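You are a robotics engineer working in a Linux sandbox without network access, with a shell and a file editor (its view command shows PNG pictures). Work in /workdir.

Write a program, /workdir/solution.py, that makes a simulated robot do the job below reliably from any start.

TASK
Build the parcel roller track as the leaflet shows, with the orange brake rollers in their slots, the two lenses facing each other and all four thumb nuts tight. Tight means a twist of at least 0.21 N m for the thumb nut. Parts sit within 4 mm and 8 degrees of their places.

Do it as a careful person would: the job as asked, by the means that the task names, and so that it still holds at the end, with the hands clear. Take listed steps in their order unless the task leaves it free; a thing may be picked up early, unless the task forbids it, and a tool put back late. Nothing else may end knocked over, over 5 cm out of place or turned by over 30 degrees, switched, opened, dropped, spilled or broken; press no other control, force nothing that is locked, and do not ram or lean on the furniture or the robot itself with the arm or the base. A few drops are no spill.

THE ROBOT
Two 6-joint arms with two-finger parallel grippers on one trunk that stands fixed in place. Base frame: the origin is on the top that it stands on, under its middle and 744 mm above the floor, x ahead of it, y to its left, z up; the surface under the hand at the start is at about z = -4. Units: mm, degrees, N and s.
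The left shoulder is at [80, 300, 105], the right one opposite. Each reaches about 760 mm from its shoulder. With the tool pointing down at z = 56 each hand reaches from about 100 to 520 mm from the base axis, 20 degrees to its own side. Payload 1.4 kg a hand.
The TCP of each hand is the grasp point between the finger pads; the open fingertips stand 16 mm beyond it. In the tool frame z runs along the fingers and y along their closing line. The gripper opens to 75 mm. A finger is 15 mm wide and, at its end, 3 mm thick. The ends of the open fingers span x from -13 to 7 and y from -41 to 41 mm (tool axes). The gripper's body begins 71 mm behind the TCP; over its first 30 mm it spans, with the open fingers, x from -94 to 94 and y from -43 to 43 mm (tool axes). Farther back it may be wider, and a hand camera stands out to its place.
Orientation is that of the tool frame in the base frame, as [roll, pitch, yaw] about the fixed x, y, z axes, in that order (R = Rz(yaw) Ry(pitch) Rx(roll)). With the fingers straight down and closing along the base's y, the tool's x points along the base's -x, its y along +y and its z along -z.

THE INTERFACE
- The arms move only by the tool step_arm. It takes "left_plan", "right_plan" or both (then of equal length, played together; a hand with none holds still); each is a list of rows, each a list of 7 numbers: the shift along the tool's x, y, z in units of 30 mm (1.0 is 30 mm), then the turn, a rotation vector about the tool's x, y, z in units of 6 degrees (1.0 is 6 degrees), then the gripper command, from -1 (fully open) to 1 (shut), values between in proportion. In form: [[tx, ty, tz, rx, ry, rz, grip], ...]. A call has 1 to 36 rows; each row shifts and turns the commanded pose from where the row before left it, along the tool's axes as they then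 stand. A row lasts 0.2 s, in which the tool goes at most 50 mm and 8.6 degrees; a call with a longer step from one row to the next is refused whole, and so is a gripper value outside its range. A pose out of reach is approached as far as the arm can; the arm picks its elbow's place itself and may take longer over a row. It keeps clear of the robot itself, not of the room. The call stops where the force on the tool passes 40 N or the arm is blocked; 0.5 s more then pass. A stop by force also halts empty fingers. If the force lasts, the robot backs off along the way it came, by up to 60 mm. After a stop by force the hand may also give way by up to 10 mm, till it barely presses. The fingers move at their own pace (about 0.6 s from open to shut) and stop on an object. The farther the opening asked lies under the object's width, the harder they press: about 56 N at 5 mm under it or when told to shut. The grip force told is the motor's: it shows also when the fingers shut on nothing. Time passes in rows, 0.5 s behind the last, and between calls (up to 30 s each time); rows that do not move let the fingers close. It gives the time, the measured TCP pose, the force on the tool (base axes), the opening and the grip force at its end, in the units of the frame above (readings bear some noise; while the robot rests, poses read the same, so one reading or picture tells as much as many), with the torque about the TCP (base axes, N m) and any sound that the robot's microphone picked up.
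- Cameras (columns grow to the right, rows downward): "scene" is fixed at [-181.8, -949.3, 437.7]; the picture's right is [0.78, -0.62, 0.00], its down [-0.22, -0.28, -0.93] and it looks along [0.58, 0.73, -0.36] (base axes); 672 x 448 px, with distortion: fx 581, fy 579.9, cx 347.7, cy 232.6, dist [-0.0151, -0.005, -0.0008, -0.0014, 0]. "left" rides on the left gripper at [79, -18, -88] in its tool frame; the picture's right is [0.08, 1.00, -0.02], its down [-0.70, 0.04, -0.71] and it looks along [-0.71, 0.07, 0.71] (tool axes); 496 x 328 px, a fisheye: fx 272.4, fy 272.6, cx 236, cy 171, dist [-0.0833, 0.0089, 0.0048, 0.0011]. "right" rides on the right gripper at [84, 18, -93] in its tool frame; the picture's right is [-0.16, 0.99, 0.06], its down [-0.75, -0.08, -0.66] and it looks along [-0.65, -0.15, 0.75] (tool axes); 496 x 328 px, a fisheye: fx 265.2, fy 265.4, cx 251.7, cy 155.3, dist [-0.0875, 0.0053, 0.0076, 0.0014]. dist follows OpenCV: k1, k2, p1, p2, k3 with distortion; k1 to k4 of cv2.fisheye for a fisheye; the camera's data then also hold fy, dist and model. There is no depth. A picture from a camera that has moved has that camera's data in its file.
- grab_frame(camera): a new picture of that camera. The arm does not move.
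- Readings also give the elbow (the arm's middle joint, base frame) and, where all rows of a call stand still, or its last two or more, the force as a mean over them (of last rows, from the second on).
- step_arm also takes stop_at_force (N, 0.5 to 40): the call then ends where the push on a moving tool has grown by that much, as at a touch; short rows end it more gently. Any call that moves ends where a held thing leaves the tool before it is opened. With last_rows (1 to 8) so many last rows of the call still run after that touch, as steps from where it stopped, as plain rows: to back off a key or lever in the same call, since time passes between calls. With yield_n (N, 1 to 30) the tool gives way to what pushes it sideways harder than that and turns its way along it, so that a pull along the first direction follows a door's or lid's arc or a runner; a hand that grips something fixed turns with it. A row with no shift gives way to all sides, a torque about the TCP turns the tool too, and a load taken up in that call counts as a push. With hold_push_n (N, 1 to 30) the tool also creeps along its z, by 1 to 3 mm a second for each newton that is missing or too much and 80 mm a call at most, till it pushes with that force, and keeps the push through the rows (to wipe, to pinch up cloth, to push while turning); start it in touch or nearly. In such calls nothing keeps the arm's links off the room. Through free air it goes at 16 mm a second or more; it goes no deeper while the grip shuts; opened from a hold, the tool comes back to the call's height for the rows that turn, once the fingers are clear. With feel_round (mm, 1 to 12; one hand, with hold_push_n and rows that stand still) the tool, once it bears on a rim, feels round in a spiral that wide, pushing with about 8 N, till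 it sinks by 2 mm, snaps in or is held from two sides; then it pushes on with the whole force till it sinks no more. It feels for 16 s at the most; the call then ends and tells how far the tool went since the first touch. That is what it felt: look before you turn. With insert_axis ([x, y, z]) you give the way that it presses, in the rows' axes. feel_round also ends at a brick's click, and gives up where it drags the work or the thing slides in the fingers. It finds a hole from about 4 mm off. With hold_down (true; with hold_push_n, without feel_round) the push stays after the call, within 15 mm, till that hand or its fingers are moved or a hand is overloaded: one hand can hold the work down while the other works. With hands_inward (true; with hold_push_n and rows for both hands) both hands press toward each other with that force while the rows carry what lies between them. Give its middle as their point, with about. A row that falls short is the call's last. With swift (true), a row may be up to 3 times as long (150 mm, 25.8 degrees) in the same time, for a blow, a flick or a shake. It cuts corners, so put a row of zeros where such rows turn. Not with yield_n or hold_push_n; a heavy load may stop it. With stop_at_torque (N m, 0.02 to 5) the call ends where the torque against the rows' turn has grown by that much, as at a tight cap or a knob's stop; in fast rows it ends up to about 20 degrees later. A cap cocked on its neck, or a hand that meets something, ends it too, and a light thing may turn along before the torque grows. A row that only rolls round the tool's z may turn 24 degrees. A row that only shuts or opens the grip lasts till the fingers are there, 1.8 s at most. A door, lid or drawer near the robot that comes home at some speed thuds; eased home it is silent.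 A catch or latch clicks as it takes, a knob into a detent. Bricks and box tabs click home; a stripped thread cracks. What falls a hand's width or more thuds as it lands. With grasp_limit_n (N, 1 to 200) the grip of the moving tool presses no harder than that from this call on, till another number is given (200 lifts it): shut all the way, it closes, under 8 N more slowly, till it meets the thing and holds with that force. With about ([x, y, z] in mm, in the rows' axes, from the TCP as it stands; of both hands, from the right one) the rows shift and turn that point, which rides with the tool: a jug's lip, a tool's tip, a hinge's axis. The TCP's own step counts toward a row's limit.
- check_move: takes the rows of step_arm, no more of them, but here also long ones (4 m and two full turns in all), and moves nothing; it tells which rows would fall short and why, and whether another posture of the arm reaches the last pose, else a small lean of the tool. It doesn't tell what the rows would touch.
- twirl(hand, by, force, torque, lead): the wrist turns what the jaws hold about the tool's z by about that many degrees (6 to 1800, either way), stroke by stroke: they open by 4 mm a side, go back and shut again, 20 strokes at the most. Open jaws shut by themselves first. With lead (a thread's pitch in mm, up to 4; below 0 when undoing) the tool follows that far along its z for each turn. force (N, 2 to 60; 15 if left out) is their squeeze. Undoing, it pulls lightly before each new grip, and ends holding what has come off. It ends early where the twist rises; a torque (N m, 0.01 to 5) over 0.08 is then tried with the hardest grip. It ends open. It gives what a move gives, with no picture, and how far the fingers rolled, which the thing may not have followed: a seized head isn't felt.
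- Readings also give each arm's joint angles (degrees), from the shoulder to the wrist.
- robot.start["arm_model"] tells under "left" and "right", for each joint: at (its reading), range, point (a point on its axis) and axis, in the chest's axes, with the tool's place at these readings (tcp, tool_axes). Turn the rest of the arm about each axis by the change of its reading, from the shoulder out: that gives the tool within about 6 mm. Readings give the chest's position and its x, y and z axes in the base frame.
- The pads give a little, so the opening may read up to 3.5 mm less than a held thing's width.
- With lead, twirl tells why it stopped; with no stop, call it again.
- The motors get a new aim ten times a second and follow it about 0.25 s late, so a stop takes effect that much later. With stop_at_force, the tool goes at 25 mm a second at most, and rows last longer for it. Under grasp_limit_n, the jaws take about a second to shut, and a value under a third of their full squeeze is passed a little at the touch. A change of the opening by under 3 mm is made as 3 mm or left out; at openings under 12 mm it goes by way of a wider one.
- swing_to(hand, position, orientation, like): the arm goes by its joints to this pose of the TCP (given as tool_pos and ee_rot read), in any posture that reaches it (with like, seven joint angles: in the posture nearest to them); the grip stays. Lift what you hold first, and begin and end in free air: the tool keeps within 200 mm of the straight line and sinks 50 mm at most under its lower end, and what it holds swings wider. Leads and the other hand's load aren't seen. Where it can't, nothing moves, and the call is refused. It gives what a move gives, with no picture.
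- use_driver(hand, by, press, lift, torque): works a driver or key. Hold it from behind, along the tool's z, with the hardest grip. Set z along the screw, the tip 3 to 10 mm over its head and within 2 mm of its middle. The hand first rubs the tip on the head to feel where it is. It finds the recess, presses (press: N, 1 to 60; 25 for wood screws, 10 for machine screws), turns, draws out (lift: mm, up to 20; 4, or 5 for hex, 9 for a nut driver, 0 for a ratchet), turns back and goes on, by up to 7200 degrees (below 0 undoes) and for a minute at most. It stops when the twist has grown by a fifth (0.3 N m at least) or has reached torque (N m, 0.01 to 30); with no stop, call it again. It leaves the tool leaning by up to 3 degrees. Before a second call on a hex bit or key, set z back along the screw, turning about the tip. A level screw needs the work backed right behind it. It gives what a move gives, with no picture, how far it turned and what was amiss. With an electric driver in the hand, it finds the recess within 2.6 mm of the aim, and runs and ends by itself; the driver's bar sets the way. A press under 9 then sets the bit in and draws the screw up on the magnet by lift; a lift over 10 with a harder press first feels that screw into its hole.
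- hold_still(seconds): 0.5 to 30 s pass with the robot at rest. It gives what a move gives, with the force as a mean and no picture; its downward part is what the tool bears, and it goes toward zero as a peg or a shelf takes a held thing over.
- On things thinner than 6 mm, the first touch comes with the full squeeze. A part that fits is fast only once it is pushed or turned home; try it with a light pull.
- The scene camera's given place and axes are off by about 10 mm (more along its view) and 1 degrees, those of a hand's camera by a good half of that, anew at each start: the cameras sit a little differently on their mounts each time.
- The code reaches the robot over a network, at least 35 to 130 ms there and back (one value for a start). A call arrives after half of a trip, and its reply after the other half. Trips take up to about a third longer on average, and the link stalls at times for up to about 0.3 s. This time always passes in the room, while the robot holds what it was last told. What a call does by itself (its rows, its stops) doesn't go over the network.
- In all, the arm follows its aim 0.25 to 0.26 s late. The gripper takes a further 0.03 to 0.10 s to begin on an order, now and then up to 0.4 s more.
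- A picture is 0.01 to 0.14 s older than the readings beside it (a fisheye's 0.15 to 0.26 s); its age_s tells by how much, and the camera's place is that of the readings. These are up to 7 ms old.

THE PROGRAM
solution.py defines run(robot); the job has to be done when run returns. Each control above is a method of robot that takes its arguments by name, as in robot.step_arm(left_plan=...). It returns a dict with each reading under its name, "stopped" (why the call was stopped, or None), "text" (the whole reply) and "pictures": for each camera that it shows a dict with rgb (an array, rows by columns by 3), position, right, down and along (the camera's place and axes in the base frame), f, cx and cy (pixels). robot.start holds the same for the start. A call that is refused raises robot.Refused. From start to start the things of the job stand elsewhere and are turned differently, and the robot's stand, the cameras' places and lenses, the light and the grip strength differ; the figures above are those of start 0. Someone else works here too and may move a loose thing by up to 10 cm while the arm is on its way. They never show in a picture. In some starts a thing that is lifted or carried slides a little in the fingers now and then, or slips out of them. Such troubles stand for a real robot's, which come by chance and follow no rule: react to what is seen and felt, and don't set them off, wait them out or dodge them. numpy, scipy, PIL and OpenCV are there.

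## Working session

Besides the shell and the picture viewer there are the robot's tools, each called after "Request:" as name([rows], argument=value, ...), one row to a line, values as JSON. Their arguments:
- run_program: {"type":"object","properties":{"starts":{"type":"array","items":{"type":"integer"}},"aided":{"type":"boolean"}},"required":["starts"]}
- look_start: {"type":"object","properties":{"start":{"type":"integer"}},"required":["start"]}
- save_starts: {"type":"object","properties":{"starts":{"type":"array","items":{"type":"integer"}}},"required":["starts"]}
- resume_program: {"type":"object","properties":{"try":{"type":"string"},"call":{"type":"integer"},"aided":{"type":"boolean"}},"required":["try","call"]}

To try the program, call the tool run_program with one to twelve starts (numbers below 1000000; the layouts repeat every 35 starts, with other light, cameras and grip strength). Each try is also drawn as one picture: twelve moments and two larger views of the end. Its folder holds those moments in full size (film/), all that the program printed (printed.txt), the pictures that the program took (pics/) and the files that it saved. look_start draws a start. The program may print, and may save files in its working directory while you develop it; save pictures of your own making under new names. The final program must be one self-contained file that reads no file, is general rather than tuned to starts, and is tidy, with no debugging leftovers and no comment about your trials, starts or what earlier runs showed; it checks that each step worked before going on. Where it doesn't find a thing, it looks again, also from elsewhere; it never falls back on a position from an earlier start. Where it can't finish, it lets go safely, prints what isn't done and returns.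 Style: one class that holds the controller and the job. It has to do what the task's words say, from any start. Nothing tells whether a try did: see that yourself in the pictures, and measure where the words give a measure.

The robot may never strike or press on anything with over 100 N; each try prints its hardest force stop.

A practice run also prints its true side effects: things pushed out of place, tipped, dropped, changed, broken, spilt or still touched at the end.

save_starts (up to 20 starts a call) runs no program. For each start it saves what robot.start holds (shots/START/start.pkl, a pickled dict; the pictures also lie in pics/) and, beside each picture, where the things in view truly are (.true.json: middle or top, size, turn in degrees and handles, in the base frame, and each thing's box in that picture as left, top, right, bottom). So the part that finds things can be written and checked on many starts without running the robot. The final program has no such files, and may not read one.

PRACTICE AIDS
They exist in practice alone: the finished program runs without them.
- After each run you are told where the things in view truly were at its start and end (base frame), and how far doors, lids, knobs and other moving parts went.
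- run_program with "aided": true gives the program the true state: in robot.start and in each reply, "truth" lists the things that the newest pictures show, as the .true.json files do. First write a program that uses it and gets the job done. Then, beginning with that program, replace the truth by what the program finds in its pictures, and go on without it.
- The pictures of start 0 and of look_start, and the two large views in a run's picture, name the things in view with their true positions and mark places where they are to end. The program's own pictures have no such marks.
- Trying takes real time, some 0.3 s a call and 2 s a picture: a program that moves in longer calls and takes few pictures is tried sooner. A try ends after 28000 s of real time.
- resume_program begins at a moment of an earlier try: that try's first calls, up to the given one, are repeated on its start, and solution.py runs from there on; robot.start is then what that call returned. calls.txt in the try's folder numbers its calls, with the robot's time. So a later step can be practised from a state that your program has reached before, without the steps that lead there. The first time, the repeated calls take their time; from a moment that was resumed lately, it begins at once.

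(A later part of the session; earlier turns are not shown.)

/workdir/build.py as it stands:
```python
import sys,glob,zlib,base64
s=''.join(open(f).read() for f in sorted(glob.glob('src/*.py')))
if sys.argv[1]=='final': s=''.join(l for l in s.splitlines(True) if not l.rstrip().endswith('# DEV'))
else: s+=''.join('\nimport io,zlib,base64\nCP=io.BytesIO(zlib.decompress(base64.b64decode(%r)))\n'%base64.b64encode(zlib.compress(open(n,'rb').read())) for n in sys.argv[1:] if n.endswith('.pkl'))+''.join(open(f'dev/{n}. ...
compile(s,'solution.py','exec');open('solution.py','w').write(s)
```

```bash
cd /workdir; cat src/30_motion.py src/50_plan.py
```

```text
    # ---- Moving

    @staticmethod
    def tool_reading(reply, hand):
        return pose(reply[hand + "_tool_pos"], Rotation.from_euler("xyz", reply[hand + "_ee_rot"], degrees=True).as_matrix())

    def read(self, hand, tool):
        arm, joints = self.arm[hand], self.joints_for(hand, tool)
        moved = joints - arm.joints
        moved *= np.abs(moved) > 0.06
        arm.joints, arm.sag = joints, SAG * self.torques(hand, joints, WEIGHTS)
        arm.play = np.clip(arm.play + moved / PLAY, -1, 1)
        keep = np.exp(-np.abs(moved).max() / 25 - np.minimum(np.abs(moved) / 2, 0.15))
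        self.loosen(arm.slack, SLACK * np.sqrt(1 - keep ** 2), keep)
        arm.fingers.mesh = finger_mesh(round(arm.width))

    def order(self, control, **arguments):
        reply = self.reply = getattr(self.robot, control)(**arguments)
        for hand, arm in self.arm.items():
            arm.width = reply[hand + "_width"]
            self.read(hand, self.tool_reading(reply, hand))
        return reply

    def anchor(self, hand, aim):
        """Sets the commanded pose outright, since it creeps over many rows and is lost at a stop."""
        self.arm[hand].aim = aim
        with suppress(self.robot.Refused):
            self.order("swing_to", hand=hand, position=aim[:3, 3].tolist(),
                       orientation=Rotation.from_matrix(aim[:3, :3]).as_euler("xyz", degrees=True).tolist())

    def send(self, hand, commands, **options):
        """Commands joint angles one after the other. Tells whether the robot went through them all."""
        arm, rows = self.arm[hand], []
        for goal in self.links(hand, commands)[-1]:
            step = inverse(arm.aim) @ goal
            for left in range(int(max(np.linalg.norm(step[:3, 3]) / 49, np.linalg.norm(rotvec(step[:3, :3])) / 8.4)) + 1, 0, -1):
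                step = inverse(arm.aim) @ goal
                step = np.append(step[:3, 3], rotvec(step[:3, :3])) / left
                arm.aim = arm.aim @ nudge(step)
                rows.append([*(step / np.repeat([30, 6], 3)).tolist(), arm.grip])
        for first in range(0, len(rows), 36):
            reply = self.order("step_arm", **{hand + "_plan": rows[first:first + 36]}, **options)
            if reply["stopped"] or "out of reach" in reply["text"]:
                self.anchor(hand, self.tool_reading(reply, hand))
                return False
        return True

    def follow(self, hand, postures, rest=2, free=True, push=0.0, **options):
        """Goes through true joint angles. While a joint moves, its command runs ahead by what its friction takes.

        In free air it learns that friction. With a push (N) it bears down so hard on the way.
        """
        arm, last, commands = self.arm[hand], self.posture(hand), []
        before, shift = arm.joints, arm.joints - PLAY * arm.play + arm.sag - last
        load = [(6, FITS[arm.held.kind].weight * self.size ** 3, arm.held.local[:3, 3])] if arm.held else []
        way, travel = np.zeros(6), np.zeros(6)
        for joints in postures:
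            moving = np.abs(joints - last) > 0.03
            way, travel = np.where(moving, np.sign(joints - last), way), travel + moving * np.abs(joints - last)
            last = np.where(moving, joints, last)
            own, borne = self.torques(hand, last, WEIGHTS), self.torques(hand, last, load)
            neutral = np.where(way, last + shift - SAG * own + PLAY * way, before) - GIVE * borne - 0.03 * own
            lead = way * (FRICTION + DRAG * np.abs(own + borne)) + (way < 0) * arm.trim[0] + (way > 0) * arm.trim[1]
            commands.append(neutral + lead + GIVE * self.torques(hand, last, [(6, push, (0, 0, 10))]))
        went = self.send(hand, np.array(commands + commands[-1:] * rest + [neutral]), **options)
        arm.play = np.where(travel > 1.5, way, arm.play)
        if went and free:
            trust = np.where(np.abs(arm.joints - before) < 0.06, 0.8, 0.3) * [way < 0, way > 0]
            arm.trim = np.clip(arm.trim + trust * (last - self.posture(hand)), -0.9, 0.9)
        self.note("follow", hand=hand, way=way, travel=travel, lead=commands[-1] - arm.joints, q=arm.joints, err=postures[-1] - self.posture(hand), held=arm.held and arm.held.kind, free=free)  # DEV
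        if arm.held and arm.width < FITS[arm.held.kind].width * self.size * 0.75 - 3.5:
            self.lose(arm.held)
        return went

    def miss(self, hand, goal, point):
        """How far a point of the tool has to shift, and the tool to turn, to reach a pose."""
        tool = self.tool(hand)
        return np.append(apply(goal, point) - apply(tool, point), rotvec(goal[:3, :3] @ tool[:3, :3].T))

    def steer(self, hand, goal, point, weights, free=True):
        """A small step toward a pose by as few joints as pays, since each joint that moves adds its jerk."""
        tool, slopes = self.tool_frame(hand)
        slopes = weights[:, None] * (adjoint(pose(-apply(tool, point))) @ slopes[:, self.arm[hand].slack])
        miss, options = weights * self.miss(hand, goal, point), []
        for used in np.array(list(product((0, 1), repeat=6)))[1:]:
            step = np.linalg.lstsq(slopes * used, miss, rcond=1e-3)[0]
            options.append((np.square(miss - slopes @ step).sum() + np.square(slopes * used * JERK).sum(), step))
        step = min(options, key=lambda option: option[0])[1]
        return self.follow(hand, self.posture(hand) + np.outer([0.6, 1], step), free=free)

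    def line(self, start, goal, step):
        shift, turn = goal[:3, 3] - start[:3, 3], rotvec(goal[:3, :3] @ start[:3, :3].T)
        count = int(max(np.linalg.norm(shift), 3 * np.linalg.norm(turn)) / step) + 2
        return np.array([pose(start[:3, 3] + share * shift, rot(share * turn) @ start[:3, :3])
                         for share in np.linspace(0, 1, count + 1)[1:]])

    def glide(self, hand, goal, step=8.0, **manner):
        """Moves the tool along a straight line, as far as the arm reaches."""
        postures = self.posture_for(hand, self.eased(hand, self.line(self.tool(hand), goal, step)))
        postures = postures[np.cumsum(np.isnan(postures[:, 0])) == 0]
        return len(postures) > 0 and self.follow(hand, postures, **manner)

    # ---- Keeping clear

    @staticmethod
    def camera_points(mount):
        """Points round a hand's camera and along its stalk, in the tool's frame."""
        housing = apply(mount, box((-13, 13), (-13, 13), (-27, 0)))
        return np.vstack([housing, np.linspace(housing.mean(0), (-13, 0, -122), 5)])

    def hand_points(self, hand, opening=None):
        """Points all over the hand in the tool's frame: as it is, with what it holds, or empty and opened as given."""
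        arm = self.arm[hand]
        sections = finger_sections(arm.width if opening is None else opening)
        points = [lattice(*zip(*spans), 45) for spans in HULL[6]]
        points.append(self.camera_points(arm.camera.local @ nudge(self.mean[arm.camera.delta])))
        points.append(np.linspace(sections[:, :-1], sections[:, 1:], 2, endpoint=False).reshape(-1, 3))
        if arm.held is not None and opening is None:
            shape = arm.held.mesh
            points.append(apply(inverse(self.tool(hand)) @ self.where(arm.held), self.size * lattice(shape.low, shape.high, 36)))
        return np.vstack(points)

    def clearance(self, hand, postures, points=None, skip=(), alone=False, floor=True, limit=40.0):
        """How far the arm and its load stay from everything, for many postures. Alone, it ignores the other arm."""
        arm, points = self.arm[hand], self.hand_points(hand) if points is None else points
        frames = self.stand(hand) @ np.array(self.links(hand, postures))
        own = distance_to(arm.hull[1].mesh, apply(np.linalg.inv(frames[1]) @ frames[6], points)).min(1)
        points = np.hstack([apply(frames[6], points)]
                           + [apply(frames[link], lattice(*zip(*HULL[link][0]), 75)) for link in (2, 3)])
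        gaps = np.minimum(points[..., 2] - (self.bench if floor else -np.inf), limit)
        for thing, frame in self.scenery():
            if thing.parent == hand and thing is not arm.hull[-1] or thing in skip or alone and thing.parent == OTHER[hand]:
                continue
            shape, scale = thing.mesh, self.scale_of(thing)
            bounds = apply(frame, box(*zip(shape.low * scale, shape.high * scale)))
            near = ((points > bounds.min(0) - limit) & (points < bounds.max(0) + limit)).all(2)
            if near.any():
                gaps[near] = np.minimum(gaps[near], scale * distance_to(shape, apply(inverse(frame), points[near]) / scale))
        return np.minimum(gaps.min(1), own)

    def route(self, hand, goal, alone=False):
        """A clear way to a posture: the direct one if it will do, else one that arches over or round."""
        start = self.posture(hand)
        share = np.linspace(0, 1, int(np.abs(goal - start).max() / 7) + 12)[:, None]
        ends = self.clearance(hand, np.array([start, goal]), alone=alone)
        limit = min(self.leeway(hand, start), self.leeway(hand, goal), 0) - 0.01
        for spread in (0, 0.25, 0.5, 0.8, 1.1, 1.5, 1.5, 2, 2, 2.5):
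            detours = spread * self.random.normal([0, -12, -12, 0, 0, 0], [8, 10, 12, 12, 8, 10], (10 if spread else 1, 1, 6))
            paths = start + (goal - start) * share ** 2 * (3 - 2 * share) + detours * np.sin(np.pi * share)
            paths = paths[self.leeway(hand, paths).min(1) >= limit]
            if not len(paths):
                continue
            flat = paths.reshape(-1, 6)
            places = self.links(hand, flat)[-1][:, :3, 3].reshape(len(paths), -1, 3)
            needs = [end - 1 + 0.2 * np.linalg.norm(places - places[:, [k]], axis=2) for k, end in zip((0, -1), ends)]
            clear = (self.clearance(hand, flat, alone=alone).reshape(len(paths), -1) >= np.minimum(np.minimum(*needs), 28)).all(1)
            if clear.any():
                return min(paths[clear], key=lambda path: np.abs(np.diff(path, axis=0)).sum())
        return None

    def travel(self, hand, goal, path=None):
        """Takes the arm to a posture through free air, gathering and losing speed gently."""
        path = self.route(hand, goal) if path is None else path
        if path is None:
            raise Trouble(f"no clear way for the {hand} arm")
        tools = self.links(hand, path)[-1]
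        shifts = np.linalg.norm(np.diff(tools[:, :3, 3], axis=0), axis=1)
        turns = np.linalg.norm(rotvec(tools[1:, :3, :3] @ tools[:-1, :3, :3].transpose(0, 2, 1)), axis=1)
        rows = np.append(0, np.cumsum(np.maximum(shifts / 45, turns / 8) + 1e-6))
        marks = rows[-1] * (1 - np.cos(np.linspace(0, np.pi, int(1.6 * rows[-1]) + 4)[1:])) / 2
        if not self.follow(hand, np.column_stack([np.interp(marks, rows, joint) for joint in path.T]), rest=1):
            raise Trouble(f"the {hand} arm was stopped on its way")
        self.anchor(hand, self.arm[hand].aim)

    def viewpoint(self, hand, target, distance, elevation, bearings):
        """A clear posture for seeing a point about as far off and as steeply as asked, and toward one of some bearings, if any."""
        count, mount = 4000, inverse(self.tool(hand)) @ self.where(self.arm[hand].camera)
        draws = self.random.normal(size=(count, 5)) * 1.3
        azimuths, rolls = self.random.uniform(-180, 180, (2, count))
        sights = Rotation.from_euler("zyz", np.column_stack([rolls, 90 + elevation + 14 * draws[:, 0], azimuths]), degrees=True)
        aside = Rotation.from_euler("xy", draws[:, 1:3] * (3, 8) - (15, 0), degrees=True)
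        cameras = np.tile(np.eye(4), (count, 1, 1))
        cameras[:, :3, :3] = (sights * aside).as_matrix()
        cameras[:, :3, 3] = target - sights.apply((0, 0, 1)) * distance * np.exp(0.2 * draws[:, [3]])
        postures = self.posture_for(hand, cameras @ inverse(mount))
        costs = np.square(draws[:, :4]).sum(1) + np.abs(postures - self.posture(hand)).max(1) / 40
        if len(bearings):
            costs += (np.abs(wrap(azimuths[:, None] - bearings)).min(1) / 25) ** 2
        best = np.argsort(costs)[:min(250, np.isfinite(costs).sum())]
        others = [(thing, frame) for thing, frame in self.scenery() if thing.parent != hand]
        for number in best[self.clearance(hand, postures[best]) >= 35] if len(best) else []:
            back = inverse(cameras[number])
            sight = apply(back, target)
            if self.cast([(thing, back @ frame) for thing, frame in others], unit(sight)[None]).depth[0] > np.linalg.norm(sight) - 45:
                return postures[number]
        return None

    # ---- Choosing grips

    def grips(self, kind):
        """Ways to hold a part, as tool poses in its frame, and how awkward each is."""
        fit, grips, costs = FITS[kind], [], []
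        for side, shift, tilt in product(fit.sides, fit.shifts, TILTS):
            turn = rot([0, 0, side]) @ rot([0, 180 + tilt, 0])
            grips.append(pose(self.size * np.array([shift, 0, fit.height]), turn) @ pose([0, 0, fit.depth - FINGER[0][0]]))
            costs.append((tilt / 22) ** 2 + abs(shift) / 9)
        return np.array(grips), np.array(costs)

    def variants(self, kind, taking=False):
        """Turns that leave a part the same, and their costs. When it is taken, the closing fingers may also square it a little."""
        fit, turns, costs = FITS[kind], [], []
        axis = np.array([kind in ("rail", "bar", "nut"), 0, 1.5 * (kind in BLOCKS)])
        skews = (0, -7, 7, -14, 14) if taking and axis.any() else [0]
        middle = pose([0, 0, fit.height * self.size])
        for yaw, spin, skew in product(fit.yaws, fit.spins, skews):
            turns.append(middle @ pose(turn=rot([0, 0, yaw]) @ rot(skew * axis + [spin, 0, 0])) @ inverse(middle))
            costs.append((spin / 10) ** 2 + (skew / 6) ** 2)
        return np.array(turns), np.array(costs)

    def room(self, hand, part, tools, opening):
        """The gap that an open hand has at tool poses and on the way up from them."""
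        points, lifts = self.hand_points(hand, opening), np.array([pose([0, 0, lift]) for lift in (0, 20)])
        postures = self.posture_for(hand, self.eased(hand, lifts[:, None] @ tools)).reshape(-1, 6)
        gaps = self.clearance(hand, postures, points, skip=[part], alone=True, floor=False, limit=12).reshape(2, -1).min(0)
        heights = apply(tools, points)[..., 2] - self.bench - np.interp(points[:, 2], (-60, 16), (5, 0.5))
        return np.where(heights.min(1) > 0, gaps, -1)

    def effort(self, hand, part, tools, rise, spare):
        """How near the arm comes to its limits and to other things at tool poses and above them; infinite where it can't."""
        leeway, raised = self.leeway(hand, self.posture_for(hand, tools)), self.eased(hand, pose([0, 0, rise]) @ tools)
        leans = np.degrees(np.linalg.norm(raised[..., 2] - tools[..., 2], axis=-1))
        costs, able = np.full(leeway.shape, np.inf), (leeway > 1.5) & (self.leeway(hand, self.posture_for(hand, raised)) > 1)
        if able.any():
            gaps = self.room(hand, part, tools[able], FITS[part.kind].width * self.size + spare)
            costs[able] = 9 * np.exp(-leeway[able] / 4) + (leans[able] / 2) ** 2 + np.where(gaps > 0, 7 * np.exp(-gaps / 4), np.inf)
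        return costs

    def ways(self, part, frame, rise=25.0, spare=8.0, taking=False):
        """For each hand and grip, the least cost of holding a part at a pose, and the variant of the pose that has it."""
        turns, extra = self.variants(part.kind, taking)
        tools = frame @ turns[:, None] @ self.grips(part.kind)[0]
        costs = np.array([self.effort(hand, part, tools, rise, spare) for hand in HANDS]) + extra[:, None]
        return Record(costs=costs.min(1), turns=turns[costs.argmin(1)])

    def ways_in(self, part, seat):
        return self.ways(part, self.seat_pose(seat), FITS[part.kind].entry * self.size + 10, 3)

    def transfer(self, part, seat, take, put):
        """The best hand and grip for both taking a part and putting it down."""
        grips, awkward = self.grips(part.kind)
        costs = take.costs + put.costs + awkward
        best = np.unravel_index(costs.argmin(), costs.shape)
        return Record(part=part, seat=seat, cost=costs[best], hand=HANDS[best[0]], grip=grips[best[1]], take=take.turns[best],
                      put=put.turns[best], aside=np.eye(4), watchers=[HANDS[best[0]]])

    def spots(self, part):
        """Bare places on the bench, among the kit's own, where a part can be set down."""
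        others = [(thing, frame) for thing, frame in self.scenery() if thing is not part]
        points = self.size * lattice(part.mesh.low, part.mesh.high, 20)
        for _ in range(3000):
            place = self.random.dirichlet(np.full(len(self.extent), 0.2)) @ self.extent
            yaw = yaw_of(self.where(self.base)) + self.random.normal(0, 8 if part.kind in ("rail", "bar") else 90)
            spot = Record(parent=None, local=pose([*place, -part.mesh.low[2] * self.size], rot([0, 0, yaw])))
            there = apply(self.seat_pose(spot), points)
            if place[0] > 110 and all(distance_to(thing.mesh, apply(inverse(frame), there) / self.scale_of(thing)).min() > 25
                                      for thing, frame in others):
                yield spot

    def relay(self, part, take, put, limit):
        """The move to the best place for setting a part down and taking it anew; None if all cost more than a limit."""
        best = None
        for number, spot in enumerate(islice(self.spots(part), 60)):
            there = self.ways(part, self.seat_pose(spot))
            move = self.transfer(part, spot, take, there)
            cost = move.cost + self.transfer(part, None, there, put).cost
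            if cost < limit:
                limit, best = cost, move
                best.total = cost  # DEV
            if best and number > 20:
                break
        return best

    def next_move(self, seats):
        """Shares out the loose parts among seats of one kind. Returns the easiest move, which may end at a relay place."""
        parts = self.loose(seats[0].kind)
        takes = [self.ways(part, self.where(part), taking=True) for part in parts]
        puts = [self.ways_in(parts[0], seat) for seat in seats]
        moves = [[self.transfer(part, seat, take, put) for seat, put in zip(seats, puts)] for part, take in zip(parts, takes)]
        costs = np.minimum([[move.cost for move in row] for row in moves], 30)
        row, column = min(zip(*linear_sum_assignment(costs ** 2)), key=lambda pair: costs[pair])
        move = moves[row][column]
        if move.cost > 16:
            move = self.relay(move.part, takes[row], puts[column], move.cost - 6) or move
        if np.isinf(move.cost):
            raise Trouble(f"no hand can bring the {move.part.kind} to its place")
        return move

    def loose(self, kind):
        return [part for part in self.parts if part.kind == kind and part.parent is None]

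    def seats(self, brake_slots):
        """Where the parts go, in the base plate's frame at size 1 and in the leaflet's order."""
        k = KIT
        rollers = [("brake" if slot in brake_slots else "roller",
                    pose([(slot - 3.5) * k.pitch, 0, k.axis], rot([0, 0, 90]))) for slot in range(8)]
        steps = [[("rail", pose([0, y, k.plate])) for y in (k.stud_y, -k.stud_y)],
                 [seat for seat in rollers if seat[0] == "roller"], [seat for seat in rollers if seat[0] == "brake"],
                 [("bar", pose([0, y, k.plate + 34])) for y in (k.stud_y, -k.stud_y)],
                 [("nut", pose([x, y, k.thread])) for x in (-k.stud_x, k.stud_x) for y in (k.stud_y, -k.stud_y)],
                 [("reflector", pose([k.post_x, k.post_y, k.post_top - FITS["reflector"].entry], rot([0, 0, -90]))),
                  ("sensor", pose([k.post_x, -k.post_y, k.post_top - FITS["sensor"].entry], rot([0, 0, 90]))),
                  ("stop", pose([k.pocket_x, 0, k.plate], rot([0, 0, 90])))]]
        return [[Record(kind=kind, parent=self.base, local=local, part=None, done=False) for kind, local in step] for step in steps]

    def seat_pose(self, seat):
        if seat.parent is None:
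            return pose([0, 0, self.bench]) @ seat.local
        return self.where(seat.parent) @ pose(self.size * seat.local[:3, 3], seat.local[:3, :3])
```

```bash
cd /workdir; cat src/40_survey.py; cat dev/common.py dev/full.py; python3 build.py full
```

```text
    # ---- Finding things

    @contextmanager
    def recalled(self, shot):
        """Thinks the arms back to where they stood for a picture."""
        now = self.stance()
        self.take_stance(shot.stance)
        yield
        self.take_stance(now)

    def stance(self):
        return [(arm.joints, arm.sag, arm.play, arm.fingers.mesh) for arm in self.arm.values()]

    def take_stance(self, stance):
        for arm, state in zip(self.arm.values(), stance):
            arm.joints, arm.sag, arm.play, arm.fingers.mesh = state
            self.loosen(arm.slack, SLACK, keep=0.0)

    def prepare(self, shots):
        """Notes where the pictures were taken from and which of their pixels the robot and the leaflets leave free."""
        for shot in shots:
            with self.recalled(shot):
                shot.camera = self.where(self.arm[shot.hand].camera)
                blinds = [(thing, frame) for thing, frame in self.stage(shot) if thing.kind == "arm"]
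            pixels = np.moveaxis(np.indices(shot.valid.shape)[::-1, 2::4, 2::4], 0, -1)
            hidden = self.cast(blinds, self.rays(shot.lens, pixels).reshape(-1, 3)).thing.reshape(pixels.shape[:2]) >= 0
            hidden = cv2.dilate(hidden.astype(np.float32), np.ones((3, 3)))
            shot.free = shot.valid * (1 - cv2.resize(hidden, shot.valid.shape[::-1]))

    def gather(self, shots, layer, *grids):
        """A layer of the pictures at a grid of points over the bench: the least of several grids, near views counting most."""
        total, weights = 0.0, 0.02
        for shot in shots:
            seen = [cv2.transform(grid, (inverse(shot.camera) @ pose([0, 0, self.bench]))[:3]) for grid in grids]
            pixels = [self.project(shot.lens, points) for points in seen]
            free, value = (np.min([self.sample(image, at) for at in pixels], 0) for image in (shot.free, shot.layers[layer]))
            weight = free * (400 ** 2 / np.maximum(np.square(seen[0]).sum(-1), 250 ** 2)) ** 3
            total, weights = total + weight * value, weights + weight
        return (total / weights).astype(np.float32)

    @staticmethod
    def grid(area, level=0.0):
        xs, ys = (np.arange(low, high + CELL / 2, CELL) for low, high in area)
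        return np.dstack(np.broadcast_arrays(xs[:, None], ys, level))

    def candidates(self, shots, kind, area, count):
        """The places where a part's cross section best fits the bench as seen from above, each as (fit, pose)."""
        sign, shape = SIGNS[kind], self.meshes[kind]
        seen = self.gather(shots, sign.layer, *(self.grid(area, level * self.size) for level in sign.levels))
        reach = CELL * int((sign.reach * self.size + 16) / CELL)
        window = self.grid([(-reach, reach)] * 2) / self.size + (0, 0, sign.levels[-1] - sign.lift)
        section = cv2.GaussianBlur((distance_to(shape, window) < 0).astype(np.float32), (0, 0), 0.7)
        yaws, fits = np.arange(0, sign.period, 360 / sign.reach), []
        for yaw in yaws:
            inside = cv2.warpAffine(section, cv2.getRotationMatrix2D([reach / CELL] * 2, yaw, 1), section.shape)
            near = cv2.dilate(inside, cv2.getStructuringElement(cv2.MORPH_ELLIPSE, (9, 9)))
            near /= near.sum()
            inside -= (inside * near).sum()
            spread = cv2.filter2D(seen ** 2, -1, near) - cv2.filter2D(seen, -1, near) ** 2
            fits.append(cv2.filter2D(seen, -1, inside * near) / np.sqrt((spread + sign.faint ** 2) * (inside ** 2 * near).sum()))
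        best, which, places, found = np.max(fits, 0), np.argmax(fits, 0), self.grid(area, sign.lift * self.size), []
        if kind == "stop":
            best *= np.minimum(0.6 + 5 * cv2.blur(self.gather(shots, "orange", places), (17, 17)), 1)
        for part in self.parts:
            if part.parent is None:
                best[self.covers(part.mesh, self.where(part), self.size, places, 4)] = 0
        for _ in range(count):
            cell = np.unravel_index(best.argmax(), best.shape)
            found.append((best[cell], pose(places[cell], rot([0, 0, yaws[which[cell]]]))))
            best[self.covers(shape, found[-1][1], self.size * np.array([1.8, 1]), places, 16)] = 0
        return found

    @staticmethod
    def covers(shape, frame, scale, points, margin):
        """Which points lie over or under a shape's bounding box."""
        local = apply(inverse(frame), points)[..., :2]
        return ((local > shape.low[:2] * scale - margin) & (local < shape.high[:2] * scale + margin)).all(-1)

    def review(self, shots, thing, most=4):
        """Fits a thing to the stored pictures that show it best. Returns the mean share of its outline that was found."""
        points = apply(self.where(thing), self.scale_of(thing) * lattice(thing.mesh.low, thing.mesh.high, 60))

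        def worth(shot):
            seen = apply(inverse(shot.camera), points)
            return (self.sample(shot.free, self.project(shot.lens, seen)[None]) / np.linalg.norm(seen, axis=1)).sum()

        shares = []
        for shot in sorted(shots, key=worth, reverse=True)[:most]:
            with self.recalled(shot):
                shares.append(self.match(shot, thing))
        shares = [share for share in shares if share is not None]
        return sum(shares) / (len(shares) + 0.2)

    def find_base(self, shots):
        """Finds the base plate by its arrow, then the kit's size and both arms' calibration from its outline."""
        self.prepare(shots)
        for shot in shots:
            shot.fit, shot.arrow = self.candidates([shot], "base", MIDDLE, 1)[0]
        best = [max((shot for shot in shots if shot.hand == hand), key=lambda shot: shot.fit) for hand in HANDS]
        if min(shot.fit for shot in best) < 0.55:
            raise Trouble("the base plate isn't seen")
        self.base = self.new_thing("base", None, best[0].arrow, [50, 50, 0, 0, 0, 10])
        self.parts.append(self.base)
        for shot in shots:
            if shot in best or shot.fit > 0.8:
                with self.recalled(shot):
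                    for end in ([-70, 0, KIT.plate], [70, 0, KIT.plate]):
                        self.sight(shot, self.base, end, apply(inverse(shot.camera) @ pose([0, 0, self.bench]) @ shot.arrow, end))
        start, trials = (self.mean, self.cov), []
        for size in (0.93, 0.965, 1.0, 1.035, 1.07):
            self.mean, self.cov = start
            self.observe(np.eye(1, len(self.mean)), [size - self.size], [0.012])
            share = sum(self.review([shot for shot in shots if shot.hand == hand], self.base) for hand in HANDS)
            trials.append((share, self.mean, self.cov))
        self.say("sizes", np.array([(trial[0], trial[1][0]) for trial in trials]).ravel())  # DEV
        _, self.mean, self.cov = max(trials, key=lambda trial: trial[0])

    def sight(self, shot, thing, point, ray):
        """Notes that a point of a thing lies on a ray of the camera."""
        seen = apply(inverse(self.where(self.arm[shot.hand].camera)) @ self.where(thing), point)
        across = np.linalg.svd([ray])[2][1:]
        self.observe(across @ adjoint(pose(-seen))[:3] @ self.seen_slopes(shot, thing)[:6], -across @ seen, [4, 4])

    def new_part(self, kind, local):
        return self.new_thing(kind, None, local, self.lying(kind))

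    def lying(self, kind, spread=5.0):
        """The doubt in the pose of a part that lies on the bench or in its rack."""
        turn = min(np.degrees(spread / self.meshes[kind].high[0]), SIGNS[kind].period / 8)
        return [spread, spread, 0.1 * spread * (SIGNS[kind].lift > 0), 0, 0, turn]

    def find(self, shots, kind, area, count):
        """Adds the parts of a kind that the pictures show in an area, up to a given number, and returns them."""
        self.prepare(shots)
        known, trials, found = (self.mean, self.cov, self.parts), [], []
        for fit, local in self.candidates(shots, kind, area, count + 6):
            if fit > 0.3:
                self.parts = self.parts + [self.new_part(kind, local)]
                trials.append((fit * self.review(shots, self.parts[-1]), local))
                trials[-1] += (fit, )  # DEV
                self.mean, self.cov, self.parts = known
        self.trials = trials  # DEV
        for score, local, *_ in sorted(trials, key=lambda trial: -trial[0])[:count]:
            if score > 0.12:
                found.append(self.new_part(kind, local))
                self.parts.append(found[-1])
                self.review(shots, found[-1], most=7)
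        return found

    def find_leaflet(self, shots, near):
        """Finds a leaning sheet by its light rim, near a pose. Returns its pose scaled by its width, or None."""
        run, ones = np.linspace(0.04, 0.96, 12), np.ones(12)
        rim = np.column_stack([np.zeros(48), np.r_[run, run, ones, 0 * ones] - 0.5, np.r_[0 * ones, ones, run, run] * LEAFLET.height])
        outward = np.repeat([[0, 0, -1], [0, 0, 1], [0, 1, 0], [0, -1, 0]], 12, 0)

        def sheet(x, y, yaw, width):
            return pose([x, y, 2], width * rot([0, 0, yaw]) @ rot([0, LEAFLET.lean, 0]))

        guess, spread = [*near[:2, 3], yaw_of(near), 415], np.array([40, 55, 4, 15])
        for gap in np.geomspace(0.04, 0.005, 10):
            trials = guess + spread * self.random.normal(size=(500, 4))
            sheets = np.array([sheet(*trial) for trial in trials])
            inner, outer = (self.gather(shots, "bright", apply(sheets, rim + side * gap * outward)) for side in (-1, 1))
            contrasts = np.clip(inner - outer, -0.3, 0.5).mean(1)
            best = trials[np.argsort(-contrasts)[:30]]
            guess, spread = best.mean(0), 1.2 * best.std(0)
        self.say("leaflet", guess, contrasts.max())  # DEV
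        if contrasts.max() < 0.08:
            return None
        corners = apply(sheet(*guess), box([0], (-0.5, 0.5), (0, LEAFLET.height)))
        self.furnish(np.vstack([corners, corners * (1, 1, 0)]))
        return sheet(*guess)

    def furnish(self, corners, tone="arm"):
        self.furniture.append(Record(kind=tone, parent=None, mesh=mesh([(tone, corners)])))

    def find_leaflets(self, shots):
        """Maps the robot's mast, the leaflet beyond the base plate and any that stands next to it. Returns the first."""
        self.furniture = []
        self.furnish(np.vstack([can(60, (0, 120), sides=8), box((-250, -30), (-30, 30), [500])]))
        self.prepare(shots)
        sheet = self.find_leaflet(shots, self.where(self.base) @ pose([0, 260, 0], rot([0, 0, 90])))
        if sheet is None:
            raise Trouble("the leaflet isn't seen")
        self.find_leaflet(shots, pose(-800 * unit(sheet[:3, 1])) @ sheet)
        return sheet

    def find_racks(self, shots, sheet):
        """Maps the racks under the kit's parts. Any other wood is a rack of other work, whose parts may stand tall."""
        self.prepare(shots)
        places = self.grid(BENCH, 15.0)
        wood = cv2.blur(self.gather(shots, "orange", places), (3, 3)) > 0.09
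        apart = wood.copy()
        for part in self.parts:
            frame = self.where(part)
            wood[self.covers(part.mesh, frame, self.size, places, 35)] = False
            apart[self.covers(part.mesh, frame, self.size, places, 60)] = False
            if part.kind in RACKS:
                (x, y, z), frame[2, 3] = RACKS[part.kind], 0
                self.furnish(apply(frame, self.size * box((-x, x), (-y, y), (0, z))), "wood")
        count, labels = cv2.connectedComponents(wood.astype(np.uint8))
        along = pose(turn=rot([0, 0, yaw_of(sheet)]))
        for label in range(1, count):
            patch = apply(inverse(along), places[labels == label])
            if apart[labels == label].sum() * CELL ** 2 > 300:
                self.furnish(apply(along, box(*zip(patch.min(0) - (22, 100, 15), patch.max(0) + (22, 0, 110)))), "wood")

    def read_leaflet(self, shots, sheet):
        """The slots that the leaflet's view from above gives to the brake rollers, counted along the arrow."""
        xs = np.arange(-200, 201, 2.0)
        strip = apply(sheet, LEAFLET.plan + LEAFLET.scale * np.dstack(np.broadcast_arrays(0, -xs, np.arange(-40, 41, 10)[:, None])))
        blue, orange = (self.gather(shots, layer, strip).mean(0) for layer in ("blue", "orange"))
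        blue, orange = blue / max(blue.max(), 0.1), orange / max(orange.max(), 0.1)
        slots = (np.arange(8) - 3.5) * KIT.pitch + np.arange(-30, 31, 2)[:, None]
        slots = slots[np.interp(slots[..., None] + np.arange(-12, 13, 4), xs, blue + orange).sum((1, 2)).argmax()]
        brakes = np.flatnonzero(np.interp(slots, xs, orange - blue) > 0)
        self.say("slots", slots[0], np.interp(slots, xs, orange - blue))  # DEV
        if len(brakes) != SIGNS["brake"].count:
            raise Trouble("the leaflet can't be read")
        return brakes

    def sweep(self):
        """Pictures of the whole bench from high above."""
        shots = []
        for hand in HANDS:
            self.rest(hand)
        for hand, side in SIDE.items():
            self.set_grip(hand, 2, wait=False)
            for posture in SWEEP * (side, 1, 1, 1, side, side):
                self.travel(hand, posture)
                shots.append(self.snap(hand))
            self.rest(hand)
        return shots

    def view(self, hands, target, distance, elevation, bearings=(), focus=None):
        """Looks at a point with the first of some hands that can. Returns the picture, or None."""
        for hand in hands:
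            posture = self.viewpoint(hand, target, distance, elevation, bearings)
            if posture is not None and (path := self.route(hand, posture)) is not None:
                self.travel(hand, posture, path)
                return self.look(hand, focus)
        return None

    @staticmethod
    def nearer(point):
        return HANDS if point[1] > 0 else HANDS[::-1]

    def calibrate(self):
        """Looks at the base plate from near by, with the wrists bent many ways."""
        self.cov *= 4
        for hand, side in SIDE.items():
            for x, distance, elevation, azimuth in CLOSE_VIEWS:
                self.view([hand], apply(self.where(self.base), [x * side, 0, 20]), distance, elevation, [azimuth * side])
                self.say("calibrate", hand, self.base.share, self.mean[:2] * (100, 1), np.sqrt(np.diag(self.cov)[:2]) * (100, 1))  # DEV
            self.rest(hand)

    def survey(self):
        """Finds the parts and what stands round them, and reads the leaflet."""
        shots = self.sweep()
        self.find_base(shots)
        brake_slots = self.read_leaflet(shots, sheet := self.find_leaflets(shots))
        for kind, sign in SIGNS.items():
            if kind != "base":
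                self.find(shots, kind, BENCH, sign.count)
        self.find_racks(shots, sheet)
        self.calibrate()
        self.find_racks(shots, self.find_leaflets(shots))
        self.extent = np.array([self.where(part)[:2, 3] for part in self.parts] + [arm.foot[:2] for arm in self.arm.values()])
        self.steps = self.seats(brake_slots)

    def follow_base(self, hand):
        """Judges by the hand's last picture whether the base plate has been moved, and if so, finds it again from above."""

        def share():
            seen = [part for part in self.parts if self.base in (part, part.parent) and part.share is not None]
            return (sum(part.share * part.points for part in seen) + 20) / (sum(part.points for part in seen) + 40)

        self.note("assembly", share=share())  # DEV
        if share() > 0.3:
            return
        self.say("BASE LOST", share())  # DEV
        for bearing in (0, -60, 60, 0):
            if shot := self.view([OTHER[hand]], self.where(self.base)[:3, 3], 380, 60, [bearing]):
                self.rematch(shot, self.base, (0, 4, 10) + (20, 35, 50) * 5)
                self.look(shot.hand)
                self.say("refound", share(), self.mean[self.base.delta])  # DEV
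                if share() > 0.45:
                    break
        raise Trouble("the base plate has been moved")

    def lose(self, part, why="isn't where it should be"):
        """Forgets where a part was thought to be."""
        self.last_seen[part.kind] = self.where(part)[:3, 3]
        self.parts.remove(part)
        if part.parent in HANDS:
            self.arm[part.parent].held = None
        for seat in sum(self.steps, []):
            if seat.part is part:
                seat.part, seat.done = None, False
        raise Trouble(f"the {part.kind} {why}")

    def search_for(self, kind, count):
        """Looks for missing parts: round the place where one was last seen, else all over the bench."""
        if kind in self.last_seen:
            x, y, _ = place = self.last_seen.pop(kind) * (1, 1, 0)
            self.rest(self.nearer(place)[1])
            shots = [self.view(self.nearer(place), place, 330, 70, [azimuth]) for azimuth in (-70, 0, 70)]
            area = [(middle - 330, middle + 330) for middle in (x, y)]
            if any(shots) and self.find([shot for shot in shots if shot], kind, area, count):
                return
        self.find(self.sweep(), kind, BENCH, count)

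    def face_lens(self, block):
        """Looks round the sensor or the reflector till its lens's side is known, and turns its model that way."""
        for distance in (170, 170, 170, 230, 230, 230, 200, 200):
            second, best = np.argsort(block.sides)[-2:]
            if min(block.sides[best], 3) - block.sides[second] > 1.5 and block.sides[best] > -0.4:
                local = block.local @ nudge(self.mean[block.delta]) @ pose(turn=rot([0, 0, 90 * best]))
                self.attach(block, block.parent, local, self.lying(block.kind, 1.0))
                block.sides = np.roll(block.sides, -best)
                return
            frame, side = self.where(block), np.argmax(block.sides + self.random.normal(0, 0.3, 4))
            middle = apply(frame, [0, 0, KIT.lens_z])
            self.view(self.nearer(middle), middle, distance, 40, [yaw_of(frame) + 90 * side + 180], block)
            self.say("lens", side, block.share, block.sides)  # DEV


import pickle, time, traceback, sys, os
np.set_printoptions(precision=2, suppress=True, linewidth=200)
KN = {'track base': 'base', 'slotted rail': 'rail', 'guide bar': 'bar', 'roller': 'roller', 'brake roller': 'brake', 'end stop': 'stop', 'light sensor': 'sensor', 'reflector': 'reflector', 'thumb nut': 'nut'}


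OUT = [sys.stdout]


class Spy:
    def __init__(s, robot):
        s.r, s.start, s.Refused, s.log, s.truth = robot, robot.start, robot.Refused, [], robot.start.get('truth')

    def __getattr__(s, name):
        def f(**k):
            try: r = getattr(s.r, name)(**k)
            except s.Refused as e:
                s.log.append((name, k, str(e))); print(len(s.log), 'REFUSED', name, str(e)[:200]); raise
            s.log.append((name, k, {a: b for a, b in r.items() if a != 'pictures'})); s.truth = r.get('truth', s.truth); s.last = r
            extra = {a: b for a, b in r.items() if b is not None and not a.startswith(('left_', 'right_', 'chest')) and a not in ('t', 'text', 'pictures', 'truth') and 'allow a turn' not in a and 'stopped in' not in a}
            if extra and name != 'grab_frame': print(len(s.log), 'EXTRA', name, str(extra)[:300], file=OUT[0], flush=True)
            return r
        return f


class Dev(Job):
    def __init__(self, robot):
        self.notes = []; self.out = open('say.txt', 'w') if hasattr(robot, 'step_arm') else sys.stdout; OUT[0] = self.out
        if 'CP' in globals(): self.robot = Spy(robot); self.reply = robot.start
        else: super().__init__(Spy(robot))

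    def note(self, what, **k): self.notes.append(dict(what=what, call=len(self.robot.log), tag=getattr(self, 'tag', ''), **k))
    def say(self, *a): print(len(self.robot.log), *[round(x, 2) if isinstance(x, float) else x for x in a], file=self.out, flush=True)
    def checkpoint(self, name, **more):
        import types
        class P(pickle.Pickler):
            def reducer_override(s, o): return (types.SimpleNamespace, (), vars(o)) if isinstance(o, Record) else NotImplemented
        n = len(self.robot.log) + getattr(self, 'n0', 0)
        with open(f'cp_{n:04d}_{name}.pkl', 'wb') as f: P(f).dump(({k: v for k, v in vars(self).items() if k not in ('robot', 'out', 'notes', 'album', 'reply', 'trials')} | dict(n0=n), more))
    def restore(self, path):
        class U(pickle.Unpickler):
            def find_class(s, m, n): return Record if n == 'SimpleNamespace' else super().find_class(m, n)
        st, more = U(open(path, 'rb') if isinstance(path, str) else path).load(); vars(self).update(st); return Record(**more)
    def report(self, *a): pass
    def show(self, what, m):
        (F, sl), bs = self.frame(m.part), self.frame(self.base)[1]
        M = np.array([adjoint(pose(-p))[:2] @ (sl - bs) for p in apply(F, self.ends(m.part))]); sd = np.sqrt(np.einsum('pij,jk,pik->p', M, self.cov, M))
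        self.say(what, self.offsets(m).ravel().round(1), 'sd', sd.max().round(1), 'sh', np.array([m.part.share or 0, self.base.share or 0]), self.mean[m.part.delta].round(1), self.mean[self.arm[m.hand].bias][[0, 2, 4]].round(1), self.reply.get(m.hand + '_ft_force', ''))
    def snap(self, hand):
        s = super().snap(hand); self.note('snap', hand=hand, mean=self.mean.copy(), held=[a.held and [p is a.held for p in self.parts].index(True) for a in self.arm.values()], stance=[x[:3] for x in s.stance], widths=[a.width for a in self.arm.values()], parts=[(p.kind, 'base' if p.parent is self.base and p is not self.base else p.parent, p.local, p.delta) for p in self.parts]); return s
    def look(self, hand, *a):
        s = super().look(hand, *a); self.notes[-1].update(after=self.mean.copy(), shares=[p.share for p in self.parts], points=[p.points for p in self.parts]); return s
    def save(self): pickle.dump(dict(log=self.robot.log, notes=self.notes, start={a: b for a, b in self.robot.start.items() if a != 'pictures'}), open('rec.pkl', 'wb'))


def run(robot):
    j = Dev(robot)
    try: main(j)
    except Exception: traceback.print_exc(file=sys.stdout)
    j.save()
def main(j):
    if 'CP' in globals(): j.restore(CP)
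    t=time.time();j.build();j.finish();j.checkpoint('end');j.say('real',time.time()-t,'cpu',time.process_time())
```

Request:
run_program(starts=[105,106,107,108,109,110,111,112,113,114,116,117])

```text
start 105: the simulator could not run this start; take another

start 106: the simulator could not run this start; take another

start 107: the simulator could not run this start; take another

start 108: the simulator could not run this start; take another

start 109: the simulator could not run this start; take another

start 110: the program ran to its end; ended at 2790 s after 1267 calls; force stops 0; side effects: none; picture: runs/024_start110/film.png
truly, at the start (base frame, mm): track base middle [353.0, -126.0, 36.0], turned -80.0 degrees; slotted rail middle [460.0, 137.0, 13.0], turned -74.0 degrees; guide bar middle [512.0, 138.0, 6.0], turned -79.0 degrees; slotted rail middle [510.0, -268.0, 13.0], turned 99.0 degrees; guide bar middle [586.0, -269.0, 6.0], turned -77.0 degrees; roller middle [270.0, 295.0, 16.0], turned -111.0 degrees; roller middle [428.0, -532.0, 16.0], turned -83.0 degrees; roller middle [230.0, 190.0, 16.0], turned -111.0 degrees; roller middle [406.0, -364.0, 16.0], turned -83.0 degrees; brake roller middle [209.0, 137.0, 16.0], turned -111.0 degrees; roller middle [421.0, -476.0, 16.0], turned -83.0 degrees; brake roller middle [250.0, 242.0, 16.0], turned -111.0 degrees; roller middle [414.0, -420.0, 16.0], turned -83.0 degrees; end stop middle [439.0, -624.0, 39.0], turned 65.0 degrees; light sensor middle [178.0, 348.0, 21.0], turned 62.0 degrees; reflector middle [401.0, 433.0, 21.0], turned 138.0 degrees
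truly, at the end (base frame, mm): track base middle [353.0, -126.0, 36.0], turned -80.0 degrees; slotted rail middle [286.0, -137.0, 25.0], turned -80.0 degrees; guide bar middle [286.0, -137.0, 52.0], turned -81.0 degrees; slotted rail middle [420.0, -115.0, 25.0], turned 99.0 degrees; guide bar middle [420.0, -116.0, 52.0], turned 100.0 degrees; roller middle [331.0, -5.0, 33.0], turned -81.0 degrees; roller middle [371.0, -248.0, 33.0], turned -81.0 degrees; roller middle [336.0, -40.0, 33.0], turned -81.0 degrees; roller middle [342.0, -75.0, 33.0], turned -81.0 degrees; brake roller middle [365.0, -213.0, 33.0], turned -81.0 degrees; roller middle [359.0, -179.0, 33.0], turned -81.0 degrees; brake roller middle [354.0, -144.0, 33.0], turned 99.0 degrees; roller middle [348.0, -109.0, 33.0], turned -81.0 degrees; end stop middle [383.0, -305.0, 45.0], turned 100.0 degrees; light sensor middle [257.0, 41.0, 60.0], turned -80.0 degrees; reflector middle [389.0, 62.0, 60.0], turned -81.0 degrees
The track is built.

start 111: the program ran to its end; ended at 2805 s after 1241 calls; force stops 0; side effects: none; picture: runs/024_start111/film.png
truly, at the start (base frame, mm): track base middle [262.0, -3.0, 35.0], turned -93.0 degrees; slotted rail middle [458.0, 189.0, 13.0], turned -91.0 degrees; guide bar middle [508.0, 275.0, 7.0], turned -91.0 degrees; slotted rail middle [435.0, -170.0, 13.0], turned -88.0 degrees; guide bar middle [517.0, -375.0, 7.0], turned 89.0 degrees; roller middle [307.0, 429.0, 16.0], turned -78.0 degrees; roller middle [293.0, -403.0, 16.0], turned -98.0 degrees; roller middle [331.0, 322.0, 16.0], turned -78.0 degrees; roller middle [315.0, -241.0, 16.0], turned -98.0 degrees; brake roller middle [342.0, 269.0, 16.0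], turned -78.0 degrees; roller middle [300.0, -349.0, 16.0], turned -98.0 degrees; brake roller middle [319.0, 375.0, 16.0], turned -78.0 degrees; roller middle [307.0, -295.0, 16.0], turned -98.0 degrees; end stop middle [347.0, -474.0, 38.0], turned -101.0 degrees; light sensor middle [582.0, 229.0, 21.0], turned 10.0 degrees; reflector middle [161.0, 264.0, 21.0], turned -121.0 degrees
truly, at the end (base frame, mm): track base middle [262.0, -3.0, 35.0], turned -93.0 degrees; slotted rail middle [198.0, 1.0, 25.0], turned -93.0 degrees; guide bar middle [327.0, -7.0, 51.0], turned -93.0 degrees; slotted rail middle [327.0, -6.0, 25.0], turned -93.0 degrees; guide bar middle [198.0, 0.0, 51.0], turned 87.0 degrees; roller middle [269.0, 117.0, 33.0], turned -93.0 degrees; roller middle [255.0, -121.0, 33.0], turned -93.0 degrees; roller middle [265.0, 49.0, 33.0], turned -93.0 degrees; roller middle [259.0, -54.0, 33.0], turned -93.0 degrees; brake roller middle [263.0, -19.0, 33.0], turned -93.0 degrees; roller middle [268.0, 83.0, 33.0], turned -93.0 degrees; brake roller middle [259.0, -86.0, 33.0], turned -93.0 degrees; roller middle [265.0, 15.0, 33.0], turned -93.0 degrees; end stop middle [253.0, -178.0, 45.0], turned -93.0 degrees; light sensor middle [207.0, 175.0, 59.0], turned -92.0 degrees; reflector middle [337.0, 167.0, 59.0], turned -94.0 degrees
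The track is built.

start 112: the program did not end by itself; ended at 139 s after 84 calls; force stops 0; side effects: none; picture: runs/024_start112/film.png
truly, at the start (base frame, mm): track base middle [282.0, 73.0, 35.0], turned -82.0 degrees; slotted rail middle [449.0, 321.0, 11.0], turned -88.0 degrees; guide bar middle [527.0, 152.0, 4.0], turned -82.0 degrees; slotted rail middle [458.0, -160.0, 11.0], turned -91.0 degrees; guide bar middle [527.0, -155.0, 4.0], turned -82.0 degrees; roller middle [249.0, 507.0, 14.0], turned -71.0 degrees; roller middle [330.0, -350.0, 14.0], turned -89.0 degrees; roller middle [288.0, 397.0, 14.0], turned -71.0 degrees; roller middle [326.0, -177.0, 14.0], turned -89.0 degrees; brake roller middle [307.0, 342.0, 14.0], turned -71.0 degrees; roller middle [329.0, -294.0, 14.0], turned -89.0 degrees; brake roller middle [268.0, 452.0, 14.0], turned -71.0 degrees; roller middle [327.0, -235.0, 14.0], turned -89.0 degrees; end stop middle [233.0, -422.0, 38.0], turned 120.0 degrees; light sensor middle [183.0, 592.0, 19.0], turned -79.0 degrees; reflector middle [550.0, 408.0, 19.0], turned -60.0 degrees
truly, at the end (base frame, mm): track base middle [282.0, 73.0, 35.0], turned -82.0 degrees; slotted rail middle [449.0, 321.0, 11.0], turned -88.0 degrees; guide bar middle [527.0, 152.0, 4.0], turned -82.0 degrees; slotted rail middle [458.0, -160.0, 11.0], turned -91.0 degrees; guide bar middle [527.0, -155.0, 4.0], turned -82.0 degrees; roller middle [249.0, 507.0, 14.0], turned -71.0 degrees; roller middle [330.0, -350.0, 14.0], turned -89.0 degrees; roller middle [288.0, 397.0, 14.0], turned -71.0 degrees; roller middle [326.0, -177.0, 14.0], turned -89.0 degrees; brake roller middle [307.0, 342.0, 14.0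], turned -71.0 degrees; roller middle [329.0, -294.0, 14.0], turned -89.0 degrees; brake roller middle [268.0, 452.0, 14.0], turned -71.0 degrees; roller middle [327.0, -235.0, 14.0], turned -89.0 degrees; end stop middle [233.0, -422.0, 38.0], turned 120.0 degrees; light sensor middle [183.0, 592.0, 19.0], turned -79.0 degrees; reflector middle [550.0, 408.0, 19.0], turned -60.0 degrees

start 113: the program ran to its end; ended at 3211 s after 1454 calls; force stops 0; side effects: none; picture: runs/024_start113/film.png
truly, at the start (base frame, mm): track base middle [294.0, -50.0, 38.0], turned -98.0 degrees; slotted rail middle [462.0, 183.0, 13.0], turned -94.0 degrees; guide bar middle [529.0, 227.0, 6.0], turned -101.0 degrees; slotted rail middle [407.0, -273.0, 13.0], turned -103.0 degrees; guide bar middle [457.0, -296.0, 6.0], turned -99.0 degrees; roller middle [313.0, 405.0, 16.0], turned -100.0 degrees; roller middle [235.0, -480.0, 16.0], turned -98.0 degrees; roller middle [291.0, 284.0, 16.0], turned -100.0 degrees; roller middle [260.0, -298.0, 16.0], turned -98.0 degrees; brake roller middle [280.0, 224.0, 16.0], turned -100.0 degrees; roller middle [243.0, -419.0, 16.0], turned -98.0 degrees; brake roller middle [302.0, 345.0, 16.0], turned -100.0 degrees; roller middle [251.0, -359.0, 16.0], turned -98.0 degrees; end stop middle [85.0, -542.0, 41.0], turned 65.0 degrees; light sensor middle [629.0, 262.0, 22.0], turned 180.0 degrees; reflector middle [249.0, 471.0, 22.0], turned 132.0 degrees
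truly, at the end (base frame, mm): track base middle [294.0, -50.0, 38.0], turned -98.0 degrees; slotted rail middle [221.0, -40.0, 27.0], turned -98.0 degrees; guide bar middle [222.0, -40.0, 55.0], turned 82.0 degrees; slotted rail middle [366.0, -61.0, 27.0], turned -98.0 degrees; guide bar middle [366.0, -59.0, 55.0], turned -98.0 degrees; roller middle [305.0, 44.0, 35.0], turned -98.0 degrees; roller middle [274.0, -182.0, 35.0], turned -98.0 degrees; roller middle [310.0, 82.0, 35.0], turned -98.0 degrees; roller middle [299.0, 5.0, 35.0], turned -98.0 degrees; brake roller middle [289.0, -69.0, 35.0], turned -98.0 degrees; roller middle [294.0, -32.0, 35.0], turned -98.0 degrees; brake roller middle [279.0, -144.0, 35.0], turned -98.0 degrees; roller middle [284.0, -106.0, 35.0], turned -98.0 degrees; end stop middle [266.0, -245.0, 57.0], turned 83.0 degrees; light sensor middle [248.0, 153.0, 65.0], turned -97.0 degrees; reflector middle [392.0, 133.0, 65.0], turned -98.0 degrees
The track is built.

start 114: the program ran to its end; ended at 4567 s after 2211 calls; force stops 0; side effects: none; picture: runs/024_start114/film.png
truly, at the start (base frame, mm): track base middle [232.0, 22.0, 39.0], turned -85.0 degrees; slotted rail middle [348.0, 261.0, 16.0], turned -79.0 degrees; guide bar middle [406.0, 260.0, 9.0], turned -76.0 degrees; slotted rail middle [379.0, -153.0, 16.0], turned -82.0 degrees; guide bar middle [464.0, -232.0, 9.0], turned -90.0 degrees; roller middle [189.0, 476.0, 19.0], turned -84.0 degrees; roller middle [277.0, -415.0, 19.0], turned -84.0 degrees; roller middle [202.0, 359.0, 19.0], turned -84.0 degrees; roller middle [257.0, -240.0, 19.0], turned -84.0 degrees; brake roller middle [208.0, 300.0, 19.0], turned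 -84.0 degrees; roller middle [271.0, -357.0, 19.0], turned -84.0 degrees; brake roller middle [195.0, 417.0, 19.0], turned -84.0 degrees; roller middle [264.0, -296.0, 19.0], turned -84.0 degrees; end stop middle [236.0, -505.0, 42.0], turned 114.0 degrees; light sensor middle [333.0, 548.0, 24.0], turned -63.0 degrees; reflector middle [29.0, 449.0, 24.0], turned 74.0 degrees
truly, at the end (base frame, mm): track base middle [232.0, 22.0, 39.0], turned -85.0 degrees; slotted rail middle [302.0, 27.0, 29.0], turned -85.0 degrees; guide bar middle [302.0, 28.0, 56.0], turned -85.0 degrees; slotted rail middle [162.0, 16.0, 29.0], turned 95.0 degrees; guide bar middle [162.0, 15.0, 56.0], turned -86.0 degrees; roller middle [220.0, 149.0, 37.0], turned -85.0 degrees; roller middle [223.0, 112.0, 37.0], turned -85.0 degrees; roller middle [226.0, 75.0, 37.0], turned -85.0 degrees; roller middle [234.0, -33.0, 37.0], turned -85.0 degrees; brake roller middle [237.0, -70.0, 37.0], turned 94.0 degrees; roller middle [229.0, 40.0, 37.0], turned -85.0 degrees; brake roller middle [231.0, 3.0, 37.0], turned -85.0 degrees; roller middle [240.0, -107.0, 37.0], turned -85.0 degrees; end stop middle [384.0, -283.0, 36.0], turned 133.0 degrees; light sensor middle [147.0, 202.0, 65.0], turned -86.0 degrees; reflector middle [286.0, 214.0, 65.0], turned -84.0 degrees
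Mishap: the roller doesn't go in
Mishap: the roller was set down, to be taken afresh
Mishap: the nut can't be reached by the fingers
Mishap: the nut can't be reached by the fingers
Mishap: the nut can't be reached by the fingers
Mishap: the nut can't be reached by the fingers
Mishap: the nut can't be reached by the fingers
Mishap: the nut can't be reached by the fingers
Mishap: the nut can't be reached by the fingers
Mishap: the nut can't be reached by the fingers
Mishap: the nut can't be reached by the fingers
Mishap: the nut can't be reached by the fingers
Mishap: the nut isn't where it should be
Mishap: the stop doesn't go in
Mishap: the stop was set down, to be taken afresh
Mishap: no stop is seen
Mishap: no hand can bring the stop to its place
Mishap: no hand can bring the stop to its place
Mishap: no hand can bring the stop to its place
Mishap: no hand can bring the stop to its place
Mishap: no hand can bring the stop to its place
Mishap: no hand can bring the stop to its place
Mishap: no hand can bring the stop to its place
Mishap: no hand can bring the stop to its place
Mishap: no hand can bring the stop to its place
Not done: stop

start 116: the simulator could not run this start; take another

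start 117: the simulator could not run this start; take another
```

```bash
cd /workdir; ls runs | tail -15; ls runs/024_start112; tail -5 runs/024_start112/printed.txt; tail -3 runs/024_start112/say.txt; dmesg 2>/dev/null | tail -5; cat /sys/fs/cgroup/memory.events 2>/dev/null; cat /sys/fs/cgroup/memory.peak 2>/dev/null; df -h /workdir | tail -1; for s in 110 111 113 114; do tail -1 runs/024_start$s/say.txt; done
```

```text
023_start3
023_start5
023_start7
024_start105
024_start106
024_start107
024_start108
024_start109
024_start110
024_start111
024_start112
024_start113
024_start114
024_start116
024_start117
calls.txt
film
film.png
pics
printed.txt
say.txt
solution.py
/dev/vda        252G  3.5G   78G   5% /
1267 real 4764.2 cpu 228.34
1241 real 4464.0 cpu 231.81
1454 real 6024.94 cpu 253.51
2211 real 7148.56 cpu 371.53
```

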